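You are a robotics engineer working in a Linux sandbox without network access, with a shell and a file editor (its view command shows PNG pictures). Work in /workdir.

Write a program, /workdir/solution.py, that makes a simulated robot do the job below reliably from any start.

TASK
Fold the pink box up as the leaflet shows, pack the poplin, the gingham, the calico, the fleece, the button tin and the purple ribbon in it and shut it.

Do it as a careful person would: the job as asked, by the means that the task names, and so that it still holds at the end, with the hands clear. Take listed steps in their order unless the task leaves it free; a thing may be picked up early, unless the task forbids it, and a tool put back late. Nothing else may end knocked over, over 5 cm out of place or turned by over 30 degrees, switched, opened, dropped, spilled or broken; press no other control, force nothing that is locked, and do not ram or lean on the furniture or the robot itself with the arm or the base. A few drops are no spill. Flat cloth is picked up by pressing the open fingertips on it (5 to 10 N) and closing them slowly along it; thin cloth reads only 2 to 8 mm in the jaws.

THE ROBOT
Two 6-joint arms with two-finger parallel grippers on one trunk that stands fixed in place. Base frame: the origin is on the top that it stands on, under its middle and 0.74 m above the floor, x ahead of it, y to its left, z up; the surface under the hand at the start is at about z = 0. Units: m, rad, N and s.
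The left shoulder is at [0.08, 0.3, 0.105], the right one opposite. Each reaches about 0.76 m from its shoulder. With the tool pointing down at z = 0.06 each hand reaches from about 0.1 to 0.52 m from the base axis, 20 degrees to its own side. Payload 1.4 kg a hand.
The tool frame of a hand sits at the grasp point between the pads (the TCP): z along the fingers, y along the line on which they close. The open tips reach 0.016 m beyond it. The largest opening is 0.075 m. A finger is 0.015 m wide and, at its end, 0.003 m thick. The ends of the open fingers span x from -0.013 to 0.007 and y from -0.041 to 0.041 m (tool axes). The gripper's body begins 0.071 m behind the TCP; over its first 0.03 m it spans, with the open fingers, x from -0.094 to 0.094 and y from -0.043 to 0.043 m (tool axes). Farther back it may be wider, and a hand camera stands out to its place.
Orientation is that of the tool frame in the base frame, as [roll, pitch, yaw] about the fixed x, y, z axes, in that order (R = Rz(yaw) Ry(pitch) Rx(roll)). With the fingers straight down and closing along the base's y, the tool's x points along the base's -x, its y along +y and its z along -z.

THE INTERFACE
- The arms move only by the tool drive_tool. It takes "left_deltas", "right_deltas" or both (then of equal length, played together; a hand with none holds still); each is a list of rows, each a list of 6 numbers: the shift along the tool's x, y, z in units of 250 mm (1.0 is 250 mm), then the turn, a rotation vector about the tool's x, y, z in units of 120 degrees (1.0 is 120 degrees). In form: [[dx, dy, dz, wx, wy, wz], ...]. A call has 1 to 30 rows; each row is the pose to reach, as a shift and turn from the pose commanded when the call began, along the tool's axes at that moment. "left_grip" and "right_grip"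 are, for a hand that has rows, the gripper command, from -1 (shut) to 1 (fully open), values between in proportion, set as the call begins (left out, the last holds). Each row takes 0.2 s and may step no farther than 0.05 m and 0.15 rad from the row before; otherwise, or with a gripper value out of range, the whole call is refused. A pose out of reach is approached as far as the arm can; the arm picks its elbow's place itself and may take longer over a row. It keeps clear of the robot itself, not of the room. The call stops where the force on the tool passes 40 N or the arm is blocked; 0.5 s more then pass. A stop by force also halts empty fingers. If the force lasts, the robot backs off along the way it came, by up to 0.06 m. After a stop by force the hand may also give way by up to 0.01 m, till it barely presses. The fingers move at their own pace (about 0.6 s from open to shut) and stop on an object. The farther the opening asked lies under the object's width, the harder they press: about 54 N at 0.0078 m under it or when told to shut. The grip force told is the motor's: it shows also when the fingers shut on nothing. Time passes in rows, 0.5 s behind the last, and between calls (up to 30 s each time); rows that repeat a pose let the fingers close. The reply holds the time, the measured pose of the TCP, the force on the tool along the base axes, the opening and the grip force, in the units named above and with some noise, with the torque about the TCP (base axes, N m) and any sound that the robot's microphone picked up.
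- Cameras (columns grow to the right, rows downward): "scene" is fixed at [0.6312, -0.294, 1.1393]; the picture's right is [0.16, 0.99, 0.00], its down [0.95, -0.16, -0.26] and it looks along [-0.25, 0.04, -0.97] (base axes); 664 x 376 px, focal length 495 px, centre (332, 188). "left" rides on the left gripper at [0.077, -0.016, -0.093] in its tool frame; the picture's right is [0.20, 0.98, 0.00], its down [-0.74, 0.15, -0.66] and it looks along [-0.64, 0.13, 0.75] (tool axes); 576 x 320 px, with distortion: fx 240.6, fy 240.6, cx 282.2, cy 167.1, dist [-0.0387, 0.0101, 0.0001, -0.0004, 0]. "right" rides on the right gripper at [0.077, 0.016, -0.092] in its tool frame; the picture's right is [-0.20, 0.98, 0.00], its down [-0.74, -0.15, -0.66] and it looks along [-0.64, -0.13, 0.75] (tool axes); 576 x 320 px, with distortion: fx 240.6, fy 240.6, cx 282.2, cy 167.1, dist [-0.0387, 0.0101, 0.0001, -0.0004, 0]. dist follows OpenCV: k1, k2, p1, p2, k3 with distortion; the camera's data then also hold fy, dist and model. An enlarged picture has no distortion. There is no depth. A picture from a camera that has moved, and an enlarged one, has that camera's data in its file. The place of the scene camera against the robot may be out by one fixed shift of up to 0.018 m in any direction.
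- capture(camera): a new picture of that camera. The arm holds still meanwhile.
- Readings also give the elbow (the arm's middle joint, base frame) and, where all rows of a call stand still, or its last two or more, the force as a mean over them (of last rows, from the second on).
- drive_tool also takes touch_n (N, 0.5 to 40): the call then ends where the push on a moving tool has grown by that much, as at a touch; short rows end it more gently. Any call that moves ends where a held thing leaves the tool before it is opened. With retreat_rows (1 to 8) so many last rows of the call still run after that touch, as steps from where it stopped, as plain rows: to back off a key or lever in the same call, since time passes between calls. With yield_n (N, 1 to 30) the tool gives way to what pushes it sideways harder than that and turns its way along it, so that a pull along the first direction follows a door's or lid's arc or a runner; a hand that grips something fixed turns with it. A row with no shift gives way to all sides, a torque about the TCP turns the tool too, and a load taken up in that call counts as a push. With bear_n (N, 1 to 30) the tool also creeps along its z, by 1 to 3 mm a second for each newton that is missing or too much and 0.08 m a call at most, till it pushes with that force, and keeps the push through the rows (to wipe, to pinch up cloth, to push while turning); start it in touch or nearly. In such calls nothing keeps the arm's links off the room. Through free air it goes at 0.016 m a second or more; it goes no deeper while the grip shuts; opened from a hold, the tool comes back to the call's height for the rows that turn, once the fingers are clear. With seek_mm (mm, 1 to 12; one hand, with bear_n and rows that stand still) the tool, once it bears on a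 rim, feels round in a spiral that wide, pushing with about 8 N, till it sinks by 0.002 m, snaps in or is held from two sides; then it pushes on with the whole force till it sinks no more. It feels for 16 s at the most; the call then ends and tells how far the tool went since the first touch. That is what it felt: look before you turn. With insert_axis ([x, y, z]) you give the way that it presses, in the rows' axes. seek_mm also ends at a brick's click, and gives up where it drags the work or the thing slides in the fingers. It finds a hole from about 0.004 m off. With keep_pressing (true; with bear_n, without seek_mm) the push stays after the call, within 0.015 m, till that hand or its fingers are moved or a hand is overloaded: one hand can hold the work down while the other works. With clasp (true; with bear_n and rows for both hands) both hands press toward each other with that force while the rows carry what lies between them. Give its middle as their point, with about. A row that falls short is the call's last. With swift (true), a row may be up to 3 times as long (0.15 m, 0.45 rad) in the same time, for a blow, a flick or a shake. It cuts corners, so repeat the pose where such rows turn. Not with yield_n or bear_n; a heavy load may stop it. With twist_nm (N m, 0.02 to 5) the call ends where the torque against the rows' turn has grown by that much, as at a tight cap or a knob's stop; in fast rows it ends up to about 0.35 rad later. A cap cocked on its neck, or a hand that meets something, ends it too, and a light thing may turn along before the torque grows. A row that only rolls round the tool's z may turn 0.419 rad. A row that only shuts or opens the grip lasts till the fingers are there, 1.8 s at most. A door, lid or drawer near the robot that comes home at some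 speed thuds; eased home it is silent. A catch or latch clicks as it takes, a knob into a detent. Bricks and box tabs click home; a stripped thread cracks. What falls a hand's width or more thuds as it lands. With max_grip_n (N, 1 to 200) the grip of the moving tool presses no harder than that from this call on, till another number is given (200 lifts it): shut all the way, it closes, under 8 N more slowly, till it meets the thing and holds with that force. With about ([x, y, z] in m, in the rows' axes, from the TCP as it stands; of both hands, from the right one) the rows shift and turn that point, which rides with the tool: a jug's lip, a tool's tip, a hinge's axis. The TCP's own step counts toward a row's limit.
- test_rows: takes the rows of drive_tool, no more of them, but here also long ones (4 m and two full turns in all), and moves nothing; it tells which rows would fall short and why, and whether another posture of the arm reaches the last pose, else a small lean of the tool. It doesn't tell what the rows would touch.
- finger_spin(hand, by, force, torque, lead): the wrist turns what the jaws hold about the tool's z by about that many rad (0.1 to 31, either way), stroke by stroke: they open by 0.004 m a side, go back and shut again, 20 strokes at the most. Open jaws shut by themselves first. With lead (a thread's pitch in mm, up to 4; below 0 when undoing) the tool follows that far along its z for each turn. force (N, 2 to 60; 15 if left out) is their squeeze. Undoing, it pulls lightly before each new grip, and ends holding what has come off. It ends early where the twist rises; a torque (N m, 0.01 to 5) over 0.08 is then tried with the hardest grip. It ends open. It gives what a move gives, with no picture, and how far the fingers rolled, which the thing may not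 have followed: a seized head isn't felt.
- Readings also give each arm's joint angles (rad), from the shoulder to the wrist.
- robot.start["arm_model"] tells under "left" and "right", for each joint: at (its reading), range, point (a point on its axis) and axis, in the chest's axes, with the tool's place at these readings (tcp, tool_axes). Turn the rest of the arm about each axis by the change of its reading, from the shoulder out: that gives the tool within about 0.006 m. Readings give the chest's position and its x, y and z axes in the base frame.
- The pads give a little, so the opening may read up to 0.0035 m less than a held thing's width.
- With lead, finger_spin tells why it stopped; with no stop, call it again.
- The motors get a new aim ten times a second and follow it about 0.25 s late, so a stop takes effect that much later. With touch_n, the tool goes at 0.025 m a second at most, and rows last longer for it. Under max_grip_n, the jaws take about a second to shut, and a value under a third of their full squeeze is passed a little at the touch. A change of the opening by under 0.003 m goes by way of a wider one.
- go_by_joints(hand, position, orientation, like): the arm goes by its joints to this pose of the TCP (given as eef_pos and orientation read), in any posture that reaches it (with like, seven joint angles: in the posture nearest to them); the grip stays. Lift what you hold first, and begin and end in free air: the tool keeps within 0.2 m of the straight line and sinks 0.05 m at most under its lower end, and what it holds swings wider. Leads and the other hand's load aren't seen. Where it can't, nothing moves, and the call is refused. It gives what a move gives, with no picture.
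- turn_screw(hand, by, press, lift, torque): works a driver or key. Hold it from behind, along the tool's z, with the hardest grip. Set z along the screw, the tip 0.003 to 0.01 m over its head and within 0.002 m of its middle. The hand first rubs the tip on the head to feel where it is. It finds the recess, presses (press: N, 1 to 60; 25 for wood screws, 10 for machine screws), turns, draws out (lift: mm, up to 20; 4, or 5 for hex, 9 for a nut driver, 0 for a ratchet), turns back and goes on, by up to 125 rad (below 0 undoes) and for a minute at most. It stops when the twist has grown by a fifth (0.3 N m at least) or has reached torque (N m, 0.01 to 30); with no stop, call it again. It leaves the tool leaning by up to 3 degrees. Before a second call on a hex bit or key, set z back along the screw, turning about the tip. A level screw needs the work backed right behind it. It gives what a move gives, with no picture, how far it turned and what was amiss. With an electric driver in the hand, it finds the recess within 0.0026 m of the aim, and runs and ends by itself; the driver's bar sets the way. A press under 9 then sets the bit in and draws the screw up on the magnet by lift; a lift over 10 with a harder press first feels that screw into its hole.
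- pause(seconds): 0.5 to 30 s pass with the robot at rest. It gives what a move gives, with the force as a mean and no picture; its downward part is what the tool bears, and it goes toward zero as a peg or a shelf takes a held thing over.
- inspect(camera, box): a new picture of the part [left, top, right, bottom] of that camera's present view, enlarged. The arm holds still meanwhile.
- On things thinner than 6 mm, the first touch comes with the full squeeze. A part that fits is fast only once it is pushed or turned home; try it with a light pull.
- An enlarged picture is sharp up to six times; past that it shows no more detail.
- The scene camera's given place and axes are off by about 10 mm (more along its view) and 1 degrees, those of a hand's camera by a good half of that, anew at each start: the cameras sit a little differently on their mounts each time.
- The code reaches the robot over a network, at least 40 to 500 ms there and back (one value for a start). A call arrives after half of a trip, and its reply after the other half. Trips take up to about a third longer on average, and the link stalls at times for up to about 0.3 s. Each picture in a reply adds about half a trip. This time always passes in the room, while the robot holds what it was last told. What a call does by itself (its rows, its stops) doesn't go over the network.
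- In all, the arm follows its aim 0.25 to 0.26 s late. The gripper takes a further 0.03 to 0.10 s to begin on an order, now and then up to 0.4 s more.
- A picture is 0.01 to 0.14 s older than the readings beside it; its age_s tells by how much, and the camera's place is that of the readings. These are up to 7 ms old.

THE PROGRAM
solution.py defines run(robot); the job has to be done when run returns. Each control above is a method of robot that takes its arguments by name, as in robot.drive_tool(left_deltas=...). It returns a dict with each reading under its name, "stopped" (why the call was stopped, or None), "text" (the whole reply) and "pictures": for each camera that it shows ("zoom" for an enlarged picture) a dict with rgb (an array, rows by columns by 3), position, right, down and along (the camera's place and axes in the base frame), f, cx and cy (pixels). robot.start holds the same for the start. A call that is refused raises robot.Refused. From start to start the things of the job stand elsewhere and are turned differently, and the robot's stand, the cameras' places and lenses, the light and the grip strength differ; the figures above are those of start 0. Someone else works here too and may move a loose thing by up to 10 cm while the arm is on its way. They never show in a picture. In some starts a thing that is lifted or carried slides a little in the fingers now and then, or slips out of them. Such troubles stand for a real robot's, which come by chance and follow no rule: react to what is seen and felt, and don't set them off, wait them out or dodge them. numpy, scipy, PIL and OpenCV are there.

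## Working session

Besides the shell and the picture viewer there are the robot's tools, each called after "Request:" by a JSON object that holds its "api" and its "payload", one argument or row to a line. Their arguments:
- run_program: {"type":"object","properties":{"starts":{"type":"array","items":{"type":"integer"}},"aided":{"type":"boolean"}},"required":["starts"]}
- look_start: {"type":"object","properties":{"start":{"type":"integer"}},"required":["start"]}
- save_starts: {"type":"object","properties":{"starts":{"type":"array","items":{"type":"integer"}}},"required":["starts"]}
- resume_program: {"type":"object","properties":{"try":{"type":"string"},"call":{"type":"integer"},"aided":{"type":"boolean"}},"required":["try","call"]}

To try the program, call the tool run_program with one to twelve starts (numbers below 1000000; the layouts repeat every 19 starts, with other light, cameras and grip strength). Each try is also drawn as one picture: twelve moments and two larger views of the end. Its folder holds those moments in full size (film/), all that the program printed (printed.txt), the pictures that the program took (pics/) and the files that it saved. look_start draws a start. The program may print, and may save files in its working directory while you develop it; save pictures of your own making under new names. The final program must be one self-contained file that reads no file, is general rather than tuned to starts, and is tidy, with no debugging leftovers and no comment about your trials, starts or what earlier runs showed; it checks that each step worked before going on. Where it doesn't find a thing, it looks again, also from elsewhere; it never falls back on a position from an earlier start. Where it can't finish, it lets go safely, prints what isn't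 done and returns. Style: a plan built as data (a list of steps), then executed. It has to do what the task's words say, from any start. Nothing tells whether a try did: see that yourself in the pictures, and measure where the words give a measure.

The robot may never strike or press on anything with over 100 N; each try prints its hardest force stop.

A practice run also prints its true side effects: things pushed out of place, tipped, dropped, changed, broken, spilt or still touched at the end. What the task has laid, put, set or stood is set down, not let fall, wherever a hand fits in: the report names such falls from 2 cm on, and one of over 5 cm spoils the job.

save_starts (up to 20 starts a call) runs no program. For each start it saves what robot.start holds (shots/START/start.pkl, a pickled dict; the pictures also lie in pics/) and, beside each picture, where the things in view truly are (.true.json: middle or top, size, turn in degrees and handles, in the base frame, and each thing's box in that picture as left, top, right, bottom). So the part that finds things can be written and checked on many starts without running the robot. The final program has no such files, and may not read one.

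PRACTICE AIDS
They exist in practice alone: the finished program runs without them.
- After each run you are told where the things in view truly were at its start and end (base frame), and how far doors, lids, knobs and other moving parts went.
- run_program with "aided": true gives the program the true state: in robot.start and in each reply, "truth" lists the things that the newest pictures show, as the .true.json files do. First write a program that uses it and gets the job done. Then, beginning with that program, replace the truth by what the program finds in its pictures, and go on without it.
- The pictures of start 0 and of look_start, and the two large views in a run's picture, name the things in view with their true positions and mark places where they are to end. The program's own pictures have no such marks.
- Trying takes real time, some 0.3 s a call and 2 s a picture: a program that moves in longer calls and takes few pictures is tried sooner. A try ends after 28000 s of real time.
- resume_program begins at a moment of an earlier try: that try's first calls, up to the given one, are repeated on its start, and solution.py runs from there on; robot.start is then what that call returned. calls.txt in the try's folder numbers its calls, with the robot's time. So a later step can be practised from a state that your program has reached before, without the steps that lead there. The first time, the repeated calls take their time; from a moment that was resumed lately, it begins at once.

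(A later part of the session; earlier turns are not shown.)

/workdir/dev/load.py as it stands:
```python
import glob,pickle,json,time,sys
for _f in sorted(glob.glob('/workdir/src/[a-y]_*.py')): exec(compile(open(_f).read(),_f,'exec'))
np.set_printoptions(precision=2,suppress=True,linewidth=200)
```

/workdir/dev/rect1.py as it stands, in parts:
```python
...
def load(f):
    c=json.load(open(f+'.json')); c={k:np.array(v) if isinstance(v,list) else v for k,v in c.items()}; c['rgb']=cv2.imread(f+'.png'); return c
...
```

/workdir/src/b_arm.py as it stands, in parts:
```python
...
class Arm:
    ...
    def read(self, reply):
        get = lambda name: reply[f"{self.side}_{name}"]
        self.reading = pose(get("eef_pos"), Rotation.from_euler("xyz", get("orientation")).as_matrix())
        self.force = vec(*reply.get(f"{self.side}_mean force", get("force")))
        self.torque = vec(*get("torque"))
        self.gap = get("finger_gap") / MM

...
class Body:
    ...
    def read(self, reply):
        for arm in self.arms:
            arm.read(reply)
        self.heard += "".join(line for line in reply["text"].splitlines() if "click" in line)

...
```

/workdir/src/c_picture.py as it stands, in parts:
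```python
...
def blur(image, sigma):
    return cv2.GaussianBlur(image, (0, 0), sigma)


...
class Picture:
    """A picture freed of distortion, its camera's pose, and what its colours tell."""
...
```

View /workdir/pics/a.png

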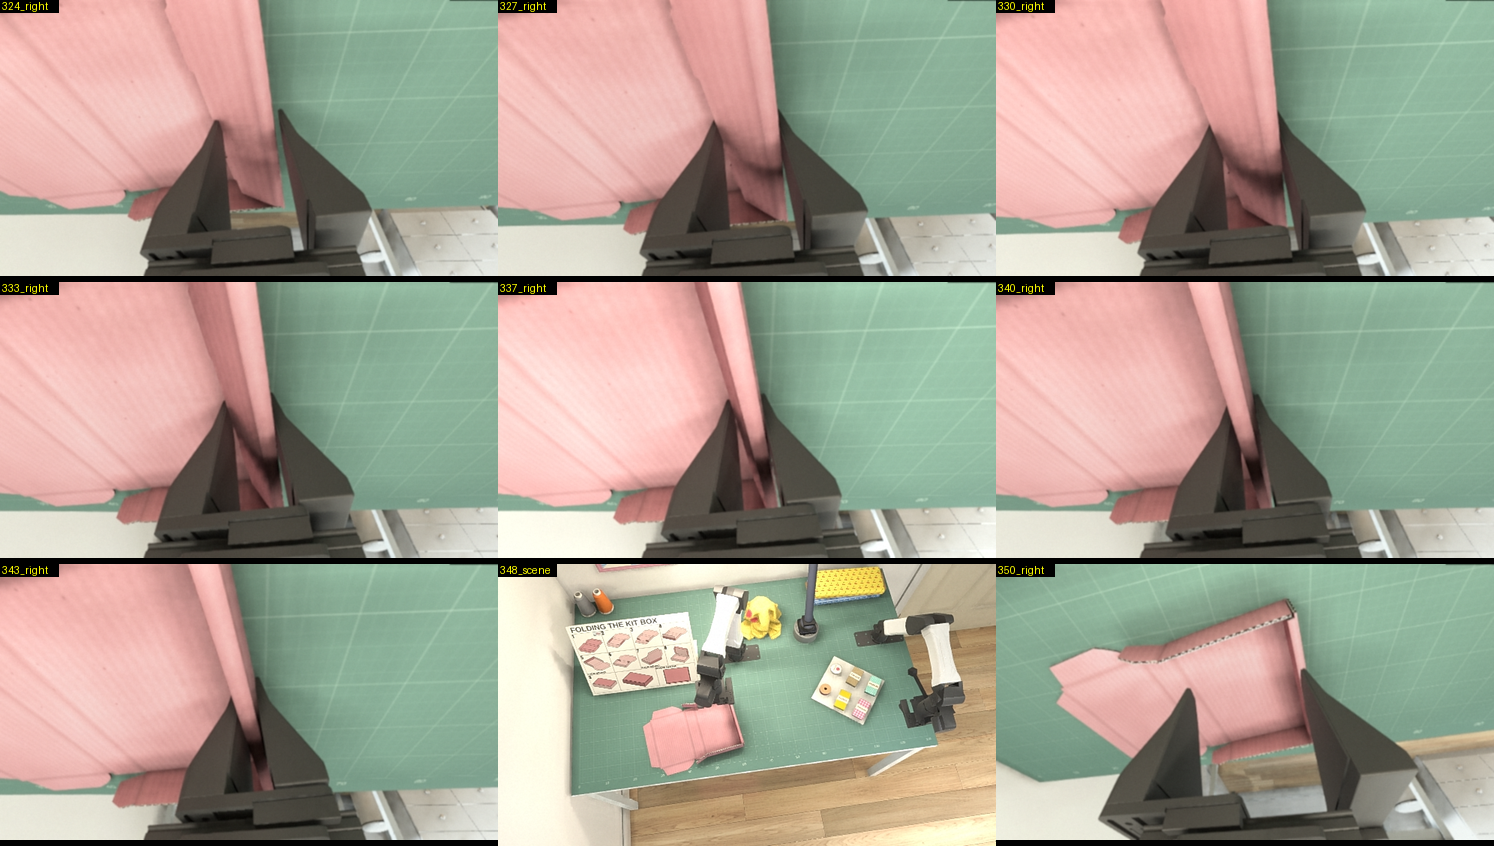

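```bash
cd /workdir && cat > /tmp/a.py <<'EOF'
exec(open('/workdir/dev/load.py').read())
ims=[]
for f in ('runs/032_start15/fit_0211.pkl','runs/033_start15/fit_0263.pkl'):
    d=pickle.load(open(f,'rb')); p=Picture(d['pics'][1])
    r,g,b=cv2.split(blur(p.rgb,.8)); pk=np.clip((r+b-2*g)/(r+g+b+30)/.08,0,1)
    seam=cv2.morphologyEx(pk,cv2.MORPH_BLACKHAT,cv2.getStructuringElement(cv2.MORPH_ELLIPSE,(13,13)))
    ims.append(np.hstack([p.rgb[...,::-1],np.dstack([np.clip((r+b-2*g)/(r+g+b+30)/.2,0,1)*255]*3),np.dstack([seam*255]*3)]))
cv2.imwrite('pics/a.png',cv2.resize(np.vstack(ims),None,fx=.85,fy=.85))
EOF
python3 /tmp/a.py
```

```text
[ WARN:0@0.700] global loadsave.cpp:1063 imwrite_ Unsupported depth image for selected encoder is fallbacked to CV_8U.
```

View /workdir/pics/a.png

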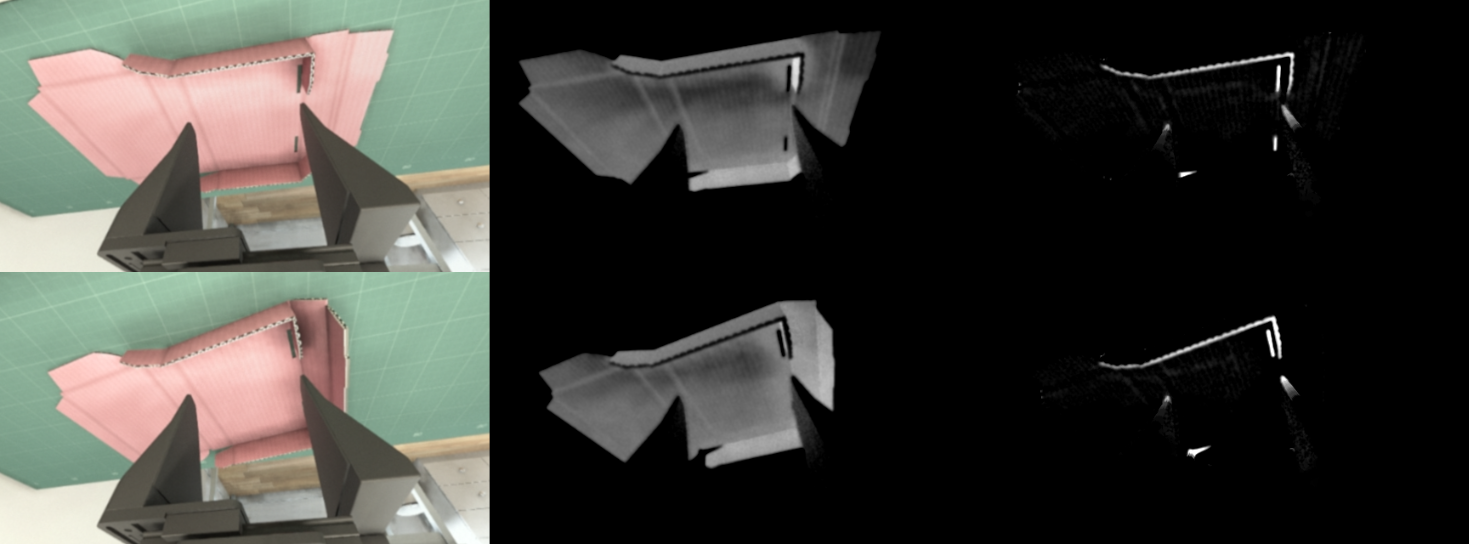

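```bash
cd /workdir && ls && wc -l src/*.py dev/*.py && cat src/a_geometry.py src/b_arm.py
```

```text
__pycache__
dev
pics
runs
shots
solution.py
src
start0
   92 src/a_geometry.py
  185 src/b_arm.py
   62 src/c_picture.py
  170 src/d_box.py
  136 src/e_calibrate.py
   74 src/f_job.py
   60 dev/cal1.py
   14 dev/cal2.py
   43 dev/cal3.py
   19 dev/cal4.py
    9 dev/cal5.py
   14 dev/cal6.py
   26 dev/dry.py
   25 dev/e1.py
   27 dev/e2.py
   34 dev/e3.py
   26 dev/e4.py
   31 dev/e5.py
   32 dev/e6.py
   26 dev/e7.py
    3 dev/ed.py
   12 dev/fitk.py
   67 dev/harness.py
  127 dev/lib0.py
   20 dev/lib1.py
    3 dev/load.py
   36 dev/rect1.py
   10 dev/sheet.py
   10 dev/st.py
    9 dev/t1.py
   14 dev/t2.py
   21 dev/top.py
   34 dev/x1.py
   35 dev/x2.py
   19 dev/x3.py
   37 dev/y1.py
   40 dev/y2.py
   16 dev/y3.py
   20 dev/y4.py
   26 dev/y5.py
    9 dev/y6.py
 1673 total
import itertools

import cv2
import numpy as np
from scipy.ndimage import map_coordinates
from scipy.optimize import least_squares
from scipy.spatial.transform import Rotation

# ---------------------------------------------------------------- geometry
# Poses are 4 x 4 matrices in metres. Angles are in degrees, but for the arms' joints.

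MM = 1e-3
DEG = np.pi / 180
X, Y, Z = np.eye(3)


class Failed(Exception):
    """A step did not have its effect, or cannot be carried out."""


def vec(*parts):
    return np.array(parts, float)


def mm(*parts):
    return vec(*parts) * MM


def norm(v):
    return np.linalg.norm(v, axis=-1)


def unit(v):
    return v / (norm(v)[..., None] + 1e-12)


def rot(rotvec):
    """The rotation matrix of a rotation vector given in degrees."""
    return cv2.Rodrigues(np.asarray(rotvec, float) * DEG)[0]


def rotvec(R):
    return Rotation.from_matrix(R).as_rotvec() / DEG


def pose(p=(0, 0, 0), R=np.eye(3)):
    T = np.eye(4)
    T[:3, :3], T[:3, 3] = R, p
    return T


def inv(T):
    return pose(-T[:3, :3].T @ T[:3, 3], T[:3, :3].T)


def apply(T, points):
    return points @ T[:3, :3].T + T[:3, 3]


def turned(point, turn):
    """The motion that turns by a rotation vector about a point."""
    R = rot(turn)
    return pose(point - R @ point, R)


def flat(x, y, yaw):
    return pose((x, y, 0), rot(Z * yaw))


def yaw_of(T):
    return np.arctan2(T[1, 0], T[0, 0]) / DEG


def wrap(angle, period=360):
    return (angle + period / 2) % period - period / 2


def axes_along(z, x):
    z = unit(z)
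    x = unit(x - z * (z @ x))
    return np.c_[x, np.cross(z, x), z]


def between(A, B, t):
    return pose(A[:3, 3] + t * (B[:3, 3] - A[:3, 3]), A[:3, :3] @ rot(t * rotvec(A[:3, :3].T @ B[:3, :3])))


def apart(A, B):
    """How far two poses differ: metres and degrees."""
    return norm(A[:3, 3] - B[:3, 3]), norm(rotvec(A[:3, :3].T @ B[:3, :3]))


# ---------------------------------------------------------------- the arms

UPPER, FORE, WRIST, TOOL = vec(0, 0, 0.264), vec(-0.06, 0, 0.245), vec(0, 0, 0.074), vec(0.044, 0, 0.1663)
JOINT_LOW = vec(-2.58, -1.53, 0.45, -1.53, -1.53, -2.05)
JOINT_HIGH = vec(2.58, 2.05, 3.05, 1.53, 1.53, 2.05)
STIFFNESS = vec(80, 80, 80, 10, 10, 10)             # N m / rad of the motors
FLEX = vec(0, 0.045, 0.03, 0.45, 0.6, 0) * DEG      # rad / N m that the readings don't show
DOWN = np.diag([-1.0, 1, -1])
TIP = mm(0, 0, 16)
OPEN = 75
HAND_HULL = mm(*[(x, s * y, z) for s in (-1, 1) for x, y, z in
                 ((0, 41, 16), (94, 43, -70), (-94, 43, -50), (110, 20, -90), (0, 65, -55))])


def tip_at(point, R, tip=TIP):
    """The pose of the TCP that puts a point of the tool at a place."""
    return pose(point - R @ tip, R)


class Arm:
    """One arm's kinematics, with what the calibration finds out about it."""

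    def __init__(self, side, start):
        self.side = side
        self.foot = vec(0.06, 0.3 if side == "left" else -0.3, 0.1049)
        self.base = np.eye(4)
        self.offset = np.zeros(6)
        self.read(start)
        self.command = self.reading
        self.goal = self.now
        self.mount = inv(self.reading) @ Picture(start["pictures"][side]).camera

    def read(self, reply):
        get = lambda name: reply[f"{self.side}_{name}"]
        self.reading = pose(get("eef_pos"), Rotation.from_euler("xyz", get("orientation")).as_matrix())
        self.force = vec(*reply.get(f"{self.side}_mean force", get("force")))
        self.torque = vec(*get("torque"))
        self.gap = get("finger_gap") / MM

    def chain(self, q):
        """A point on each joint's axis, these axes, and the pose of the TCP."""
        q = q / DEG
        swing = rot(Z * q[0])
        upper, fore, wrist = (swing @ rot(Y * a) for a in np.cumsum(q[1:4]))
        R = wrist @ rot(X * q[4]) @ rot(Z * q[5])
        points = np.cumsum([self.foot, 0.02 * swing[:, 0], upper @ UPPER, fore @ FORE, wrist @ WRIST, R @ TOOL], 0)
        return points, np.array([Z, *[swing[:, 1]] * 3, wrist[:, 0], R[:, 2]]), pose(points[5], R)

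    def solve(self, T):
        """The joint angles for a pose as it is read; out of reach, the elbow goes past its range."""
        p = apply(T, -TOOL) - self.foot
        swing = np.arctan2(p[1], p[0])
        M = rot(-Z * swing / DEG) @ T[:3, :3]
        pitch = (np.arctan2(M[0, 2], M[2, 2]) + 0.5) % (2 * np.pi) - 0.5
        r, z = np.hypot(p[0], p[1]) - 0.02 - WRIST[2] * np.sin(pitch), p[2] - WRIST[2] * np.cos(pitch)
        a, b = UPPER[2], np.hypot(FORE[0], FORE[2])
        bend = np.arccos(np.clip((r * r + z * z - a * a - b * b) / (2 * a * b), -1, 1))
        shoulder = np.arctan2(r, z) - np.arctan2(b * np.sin(bend), a + b * np.cos(bend))
        elbow = bend - np.arctan2(FORE[0], FORE[2])
        return vec(swing, shoulder, elbow, pitch - shoulder - elbow,
                   -np.arcsin(np.clip(M[1, 2], -1, 1)), np.arctan2(M[1, 0], M[1, 1]))

    def sag(self, q):
        """How far the links' weight bends each joint beyond its reading."""
        points, axes, T = self.chain(q)
        masses = vec(0, 1.4, 1.0, 0.45, 0.4, 0.7)
        centres = np.array([points[0], points[1:3].mean(0), points[2:4].mean(0), points[4],
                            apply(T, -TOOL[2] * Z), apply(T, vec(0.008, 0, -0.09))])
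        beyond = lambda v: np.cumsum(v[::-1], 0)[::-1]
        levers = beyond(masses[:, None] * centres) - beyond(masses)[:, None] * points
        return FLEX * 9.81 * (axes[:, 1] * levers[:, 0] - axes[:, 0] * levers[:, 1])

    def true_pose(self, q):
        return self.base @ self.chain(q + self.offset + self.sag(q))[2]

    def joints(self, T):
        """The joint readings at which the TCP truly stands at a pose."""
        q = self.solve(inv(self.base) @ T) - self.offset
        return q - self.sag(q)

    def slack(self, T):
        """How far the nearest joint is from its end at a pose (rad; below 0 it is out of reach)."""
        q = self.joints(T)
        return min((q - JOINT_LOW).min(), (JOINT_HIGH - q).min())

    def pressing(self, T, force, tip=TIP):
        """The pose to command so that the soft joints, held at T, push with that force."""
        q = self.joints(T)
        points, axes, tool = self.chain(q)
        return self.true_pose(q + np.cross(axes, apply(tool, tip) - points) @ force / STIFFNESS)

    @property
    def now(self):
        return self.true_pose(self.solve(self.reading))

    def swing_to(self, start, end):
        """A way between two poses along which all joints turn evenly."""
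        a, b = self.joints(start), self.joints(end)
        count = int(np.abs(b - a).max() / 0.08) + 1
        return [self.true_pose(a + (b - a) * i / count) for i in range(1, count)] + [end]


class Body:
    """Moves the hands along true poses, and takes pictures."""

    def __init__(self, robot):
        self.robot = robot
        self.left, self.right = self.arms = Arm("left", robot.start), Arm("right", robot.start)
        self.heard = ""
        self.scene_camera = Picture(robot.start["pictures"]["scene"]).camera

    def read(self, reply):
        for arm in self.arms:
            arm.read(reply)
        self.heard += "".join(line for line in reply["text"].splitlines() if "click" in line)

    def move(self, arm, way, step=40, turn=7.5, gap=None, rest=0, **options):
        """Go through the poses, a row taking at most step mm and turn degrees. False if it was cut short."""
        rows, last = [], arm.goal
        for T in way:
            shift, angle = apart(last, T)
            count = int(max(shift / (step * MM), angle / turn) * 0.999) + 1
            rows += [between(last, T, (i + 1) / count) for i in range(count)]
            last = T
        rows += [last] * rest
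        if min(arm.slack(T) for T in rows) < min(0, arm.slack(arm.goal)) - 1e-6:
            raise Failed(f"a place is out of the {arm.side} arm's reach")
        if gap is not None:
            options[f"{arm.side}_grip"] = float(2 * gap / OPEN - 1)
        for first in range(0, len(rows), 30):
            part = rows[first:first + 30]
            commands = [arm.chain(arm.joints(T))[2] for T in part]
            deltas = [inv(arm.command) @ T for T in commands]
            options[f"{arm.side}_deltas"] = [np.r_[T[:3, 3] / 0.25, rotvec(T[:3, :3]) / 120].tolist() for T in deltas]
            reply = self.robot.drive_tool(**options)
            self.read(reply)
            arm.command, arm.goal = commands[-1], part[-1]
            if reply["stopped"] or "out of reach" in reply["text"]:
                for each in self.arms if reply["stopped"] else [arm]:
                    each.command, each.goal = each.reading, each.now
                return False
        return True

    def grip(self, arm, gap, **options):
        self.move(arm, [], gap=gap, rest=4, **options)
        return arm.gap

    def travel(self, arm, T, above=60, **options):
        """Go to a pose through the free air, the whole hand staying so many mm above the table."""
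        height = lambda P: apply(P, HAND_HULL)[:, 2].min()
        ends = [pose(Z * max(0, above * MM - height(P))) @ P for P in (arm.goal, T)]
        way = [self.within_reach(arm, pose(Z * max(0, above * MM - height(P))) @ P)
               for P in [ends[0]] + arm.swing_to(*ends)]
        if not self.move(arm, thin_out(arm.goal, way + [T]), **options):
            raise Failed(f"the {arm.side} arm was stopped on its way")

    @staticmethod
    def within_reach(arm, T):
        """The pose, leant outward about the fingertips as far as the arm needs it."""
        tip = apply(T, TIP)
        across = unit(np.cross(tip - arm.foot, Z))
        leant = (turned(tip, across * lean) @ T for lean in range(0, 60, 2))
        return next((P for P in leant if arm.slack(P) > 0.02), T)

    def picture(self, arm=None):
        name = arm.side if arm else "scene"
        if arm:
            self.read(self.robot.pause(seconds=0.5))
        picture = Picture(self.robot.capture(camera=name)["pictures"][name])
        if arm:
            picture.joints = arm.solve(arm.reading)
        picture.camera = arm.now @ arm.mount if arm else self.scene_camera
        return picture


def thin_out(start, way):
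    """Leave out the poses of a way that one row can skip."""
    kept = [start]
    for T, following in zip(way, way[1:]):
        shift, angle = apart(kept[-1], following)
        if shift > 0.03 or angle > 7:
            kept.append(T)
    return kept[1:] + way[-1:]
```

```bash
cd /workdir && cat src/c_picture.py src/d_box.py
```

```text
# ---------------------------------------------------------------- pictures

def sample(image, pixels):
    return map_coordinates(image, [pixels[..., 1], pixels[..., 0]], order=1, mode="nearest")


def blur(image, sigma):
    return cv2.GaussianBlur(image, (0, 0), sigma)


def grow(mask, size):
    return cv2.dilate(mask.astype(np.uint8), np.ones((size, size), np.uint8)) > 0


class Picture:
    """A picture freed of distortion, its camera's pose, and what its colours tell."""

    def __init__(self, data):
        self.f, self.centre = data["f"], vec(data["cx"], data["cy"]) - 0.5
        left, _, right = np.linalg.svd(np.c_[data["right"], data["down"], data["along"]])
        self.camera = pose(data["position"], left @ right)
        self.joints = None
        rgb = np.asarray(data["rgb"], np.float32)
        if data.get("dist") is not None:
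            lens = lambda fy: vec((self.f, 0, self.centre[0]), (0, fy, self.centre[1]), (0, 0, 1))
            rgb = cv2.undistort(rgb, lens(data["fy"]), vec(*data["dist"]), None, lens(self.f))
        self.rgb = rgb
        r, g, b = cv2.split(blur(rgb, 0.8))
        total = r + g + b + 30
        self.light = np.log(total)
        self.rosy = r + b - 2 * g
        self.pink = (self.rosy > 0.05 * total) & (r > b)
        self.green = (g - r > 0.035 * total) & (g >= b)
        smooth = cv2.blur(rgb, (5, 5))
        top, colour = smooth.max(2), np.ptp(smooth, axis=2)
        overhead = self.camera[2, 3] > 0.7
        robot = ((top < 125) & (colour < 14)) | (overhead & (colour < 0.13 * top))
        self.hidden = np.float32(grow(~grow(~robot, 5), 11 if overhead else 15))
        self.evidence = (2 * np.float32(self.pink) - 1) * (1 - self.hidden)

    def project(self, points):
        """The pixels of the points, and their depths."""
        local = apply(inv(self.camera), points)
        depth = np.maximum(local[..., 2], 1e-3)
        return self.centre + self.f * local[..., :2] / depth[..., None], depth

    def rays(self, pixels):
        local = np.concatenate([(pixels - self.centre) / self.f, np.ones_like(pixels[..., :1])], -1)
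        return local @ self.camera[:3, :3].T

    def shows(self, pixels):
        inside = ((pixels > 4) & (pixels < vec(*self.light.shape[::-1]) - 5)).all(-1)
        return inside & (sample(self.hidden, pixels) < 0.5)

    def from_above(self, image, corner, size, cell, height=0.0):
        """The image laid on a level plane: columns along x and rows along y, from that corner."""
        corners = vec((0, 0), (1, 0), (1, 1), (0, 1)) * size
        pixels = self.project(np.c_[corner + corners * cell, [height] * 4])[0]
        warp = cv2.getPerspectiveTransform(np.float32(pixels), np.float32(corners))
        return cv2.warpPerspective(np.float32(image), warp, tuple(size))


# ---------------------------------------------------------------- the box
# The box's frame: the origin under the middle of its floor, x to its right, y toward the lid, z up.

CARD = 3 * MM


def mirrored(half):
    return half + [(-x, y) for x, y in half[::-1]]


def panel_table():
    """name: (parent, a point of the crease, the way the panel runs from it, outline), flat and in mm."""
    table = {
        "floor": (None, (0, 0), (0, 1), mirrored([(101.5, -71.6), (101.5, 71.6)])),
        "front wall": ("floor", (0, -71.6), (0, -1), mirrored([(103, -110.6), (103, -71.6)])),
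        "wall top": ("front wall", (0, -110.6), (0, -1), mirrored([(99, -117.2), (99, -110.6)])),
        "inner wall": ("wall top", (0, -117.2), (0, -1), mirrored(
            [(38.8, -154), (38.8, -156.8), (73.5, -156.8), (73.5, -154), (95.8, -154), (98.8, -117.2)])),
        "back wall": ("floor", (0, 71.6), (0, 1), mirrored([(102, 71.6), (102, 110.3)])),
        "lid": ("back wall", (0, 110.3), (0, 1), mirrored([(97.4, 110.3), (97.4, 243.4)])),
        "flap": ("lid", (0, 243.4), (0, 1), mirrored([(92.6, 243.4), (80.2, 275.4)])),
    }
    for side, s in (("left", -1), ("right", 1)):
        for name, parent, point, way, outline in (
                ("side", "floor", (101.5, 0), (1, 0), [(101.5, -68.2), (140.7, -68.2), (140.7, 68.2), (101.5, 68.2)]),
                ("front ear", f"{side} side", (122, -68.2), (0, -1),
                 [(105.2, -68.2), (105.2, -117.6), (129, -117.6), (138.8, -98.4), (138.8, -68.2)]),
                ("back ear", f"{side} side", (122, 68.2), (0, 1),
                 [(138.8, 68.2), (138.8, 95.4), (128.6, 115.4), (105.2, 115.4), (105.2, 68.2)]),
                ("wing", "lid", (96.8, 180), (1, 0), [(96.8, 119), (109.4, 124), (116.4, 131), (122.3, 140.2),
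                                                      (128.1, 152), (128.1, 225.6), (96.8, 238.7)])):
            table[f"{side} {name}"] = (parent, (s * point[0], point[1]), (s * way[0], way[1]),
                                       [(s * x, y) for x, y in outline[::s]])
    return table


class Panel:
    def __init__(self, name, parent, point, way, outline):
        self.name, self.parent = name, parent
        self.crease = mm(*point, 1.5)
        self.way = vec(*way, 0)
        self.axis = np.cross(self.way, Z)
        self.outline = mm(*[(x, y, 1.5) for x, y in outline])
        rim, along = [], []
        for a, b in zip(self.outline, np.roll(self.outline, -1, 0)):
            length = norm(b - a)
            for d in np.linspace(3 * MM, length - 3 * MM, int(length / (5 * MM))) if length > 9 * MM else []:
                rim.append(a + d * unit(b - a))
                along.append(unit(b - a))
        self.rim, self.along = np.array(rim), np.array(along)


PANELS = {name: Panel(name, *entry) for name, entry in panel_table().items()}


def lineage(name):
    return [] if name is None else [name] + lineage(PANELS[name].parent)


def in_front(camera, corners):
    """The part of a polygon that lies in front of a camera."""
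    depth = apply(inv(camera), corners)[:, 2] - 0.02
    if depth.min() > 0:
        return corners
    kept = []
    for a, b, da, db in zip(corners, np.roll(corners, -1, 0), depth, np.roll(depth, -1)):
        kept += [a] * int(da > 0) + ([a + (b - a) * da / (da - db)] if da * db < 0 else [])
    return np.array(kept)


class Box:
    """Where the box is believed to lie, and how far each crease is folded."""

    def __init__(self, T, angles=None):
        self.T = T
        self.angles = dict(angles or dict.fromkeys(PANELS, 0.0))

    def changed(self, angles):
        return Box(self.T, {**self.angles, **angles})

    def frames(self):
        """For each panel, the motion from its place in the flat blank to where it is."""
        frames = {None: self.T}
        for name, panel in PANELS.items():
            frames[name] = frames[panel.parent] @ turned(panel.crease, panel.axis * self.angles[name])
        return frames

    def cover(self, picture, frames=None):
        """The part of a picture that the box should cover."""
        frames = frames or self.frames()
        mask = np.zeros(picture.light.shape, np.float32)
        for name, panel in PANELS.items():
            for face in (-CARD / 2, CARD / 2):
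                corners = in_front(picture.camera, apply(frames[name], panel.outline + face * Z))
                if len(corners) > 2:
                    cv2.fillPoly(mask, [np.int32(16 * picture.project(corners)[0])], 1, shift=4)
        return mask

    def agreement(self, pictures):
        """How many pixels the box would cover that are pink, less those that are not."""
        frames = self.frames()
        return sum(float(np.vdot(picture.evidence, self.cover(picture, frames))) for picture in pictures)

    def outline_matches(self, picture, reach):
        """Points of the box's outline, each with the plane through the camera of the edge seen near it."""
        frames = self.frames()
        names = np.concatenate([[name] * len(panel.rim) for name, panel in PANELS.items()])
        middle = np.vstack([apply(frames[name], panel.rim) for name, panel in PANELS.items()])
        along = np.vstack([panel.along @ frames[name][:3, :3].T for name, panel in PANELS.items()])
        face = np.vstack([np.tile(frames[name][:3, 2], (len(panel.rim), 1)) for name, panel in PANELS.items()])
        eye = picture.camera[:3, 3]
        out = unit(np.cross(along, middle - eye))
        out *= np.sign((out * np.cross(along, face)).sum(1))[:, None]
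        points = middle + face * np.sign((out * face).sum(1))[:, None] * CARD / 2
        pixels, depth = picture.project(points)
        across = unit((out @ picture.camera[:3, :3])[:, :2])
        beside = lambda offsets: pixels[:, None] + offsets[None, :, None] * across[:, None]
        free = sample(self.cover(picture, frames), beside(vec(2, 3.5, 5))).max(1) < 0.5
        offsets = np.arange(-reach - 1, reach + 1.1, 0.5)
        profile = sample(picture.rosy, beside(offsets))
        drop, offsets = profile[:, :-4] - profile[:, 4:], offsets[2:-2]
        best = drop.max(1)
        weight = np.maximum(drop - 0.4 * best[:, None], 0) * (abs(offsets - offsets[drop.argmax(1)][:, None]) < 2.6)
        shift = (weight * offsets).sum(1) / (weight.sum(1) + 1e-9)
        seen = pixels + across * shift[:, None]
        good = free & picture.shows(pixels) & picture.shows(seen) & (best > 15) & (abs(shift) < reach - 1) & (depth > 0.03)
        planes = np.c_[across, -(across * (seen - picture.centre)).sum(1) / picture.f] * (picture.f / depth)[:, None]
        return names[good], points[good], planes[good]

    def stepped(self, x, creases):
        """The box shifted (mm) and turned along its own axes, and with the creases folded further."""
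        return Box(self.T @ pose(x[:3] * MM, rot(x[3:6])),
                   {**self.angles, **{name: self.angles[name] + d for name, d in zip(creases, x[6:])}})

    def fitted(self, pictures, doubt, moved=10):
        """The box as the pictures show it. doubt tells how far each crease may be off, moved how far the box."""
        creases = list(doubt)
        spread = np.r_[moved, moved, 0.3, 0.15, 0.15, moved / 3, list(doubt.values())]
        x = np.zeros(len(spread))
        for size in (1, 1, 0.5, 0.25, 0.12):
            for i in np.flatnonzero(spread * size > 1):
                trials = [x + np.eye(len(x))[i] * spread[i] * size * k for k in (0, -0.5, 0.5, -1, 1)]
                x = max(trials, key=lambda t: self.stepped(t, creases).agreement(pictures) - 10 * norm(t / spread) ** 2)
        for reach in (12, 8, 6, 4, 4):
            box = self.stepped(x, creases)
            rows, errors = map(np.concatenate, zip(*[box.equations(picture, creases, reach) for picture in pictures]))
            change = np.zeros(len(x))
            for _ in range(6):
                weights = 0.2 / (1 + ((errors + rows @ change) * 4 / reach) ** 2)
                normal = rows.T @ (weights[:, None] * rows) + np.diag(spread ** -2.0)
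                change = -np.linalg.solve(normal, rows.T @ (weights * errors) + x / spread ** 2)
            x = x + change
        box = self.stepped(x, creases)
        box.support = int((abs(errors + rows @ change) < 1.5).sum())
        box.doubt = dict(zip(["x", "y", "z", "roll", "pitch", "yaw"] + creases, np.diag(np.linalg.inv(normal)) ** 0.5))
        return box

    def equations(self, picture, creases, reach):
        """The misfit of each matched point in pixels, and how it changes with each number of stepped()."""
        names, points, planes = self.outline_matches(picture, reach)
        normals = planes @ picture.camera[:3, :3].T
        frames = self.frames()
        columns = [normals @ self.T[:3, :3] * MM, np.cross(points - self.T[:3, 3], normals) @ self.T[:3, :3] * DEG]
        for name in creases:
            moves = np.isin(names, [other for other in PANELS if name in lineage(other)])
            lever = points - apply(frames[name], PANELS[name].crease)
            columns.append((moves * (np.cross(lever, normals) @ frames[name][:3, :3] @ PANELS[name].axis) * DEG)[:, None])
        return np.hstack(columns), (normals * (points - picture.camera[:3, 3])).sum(1)
```

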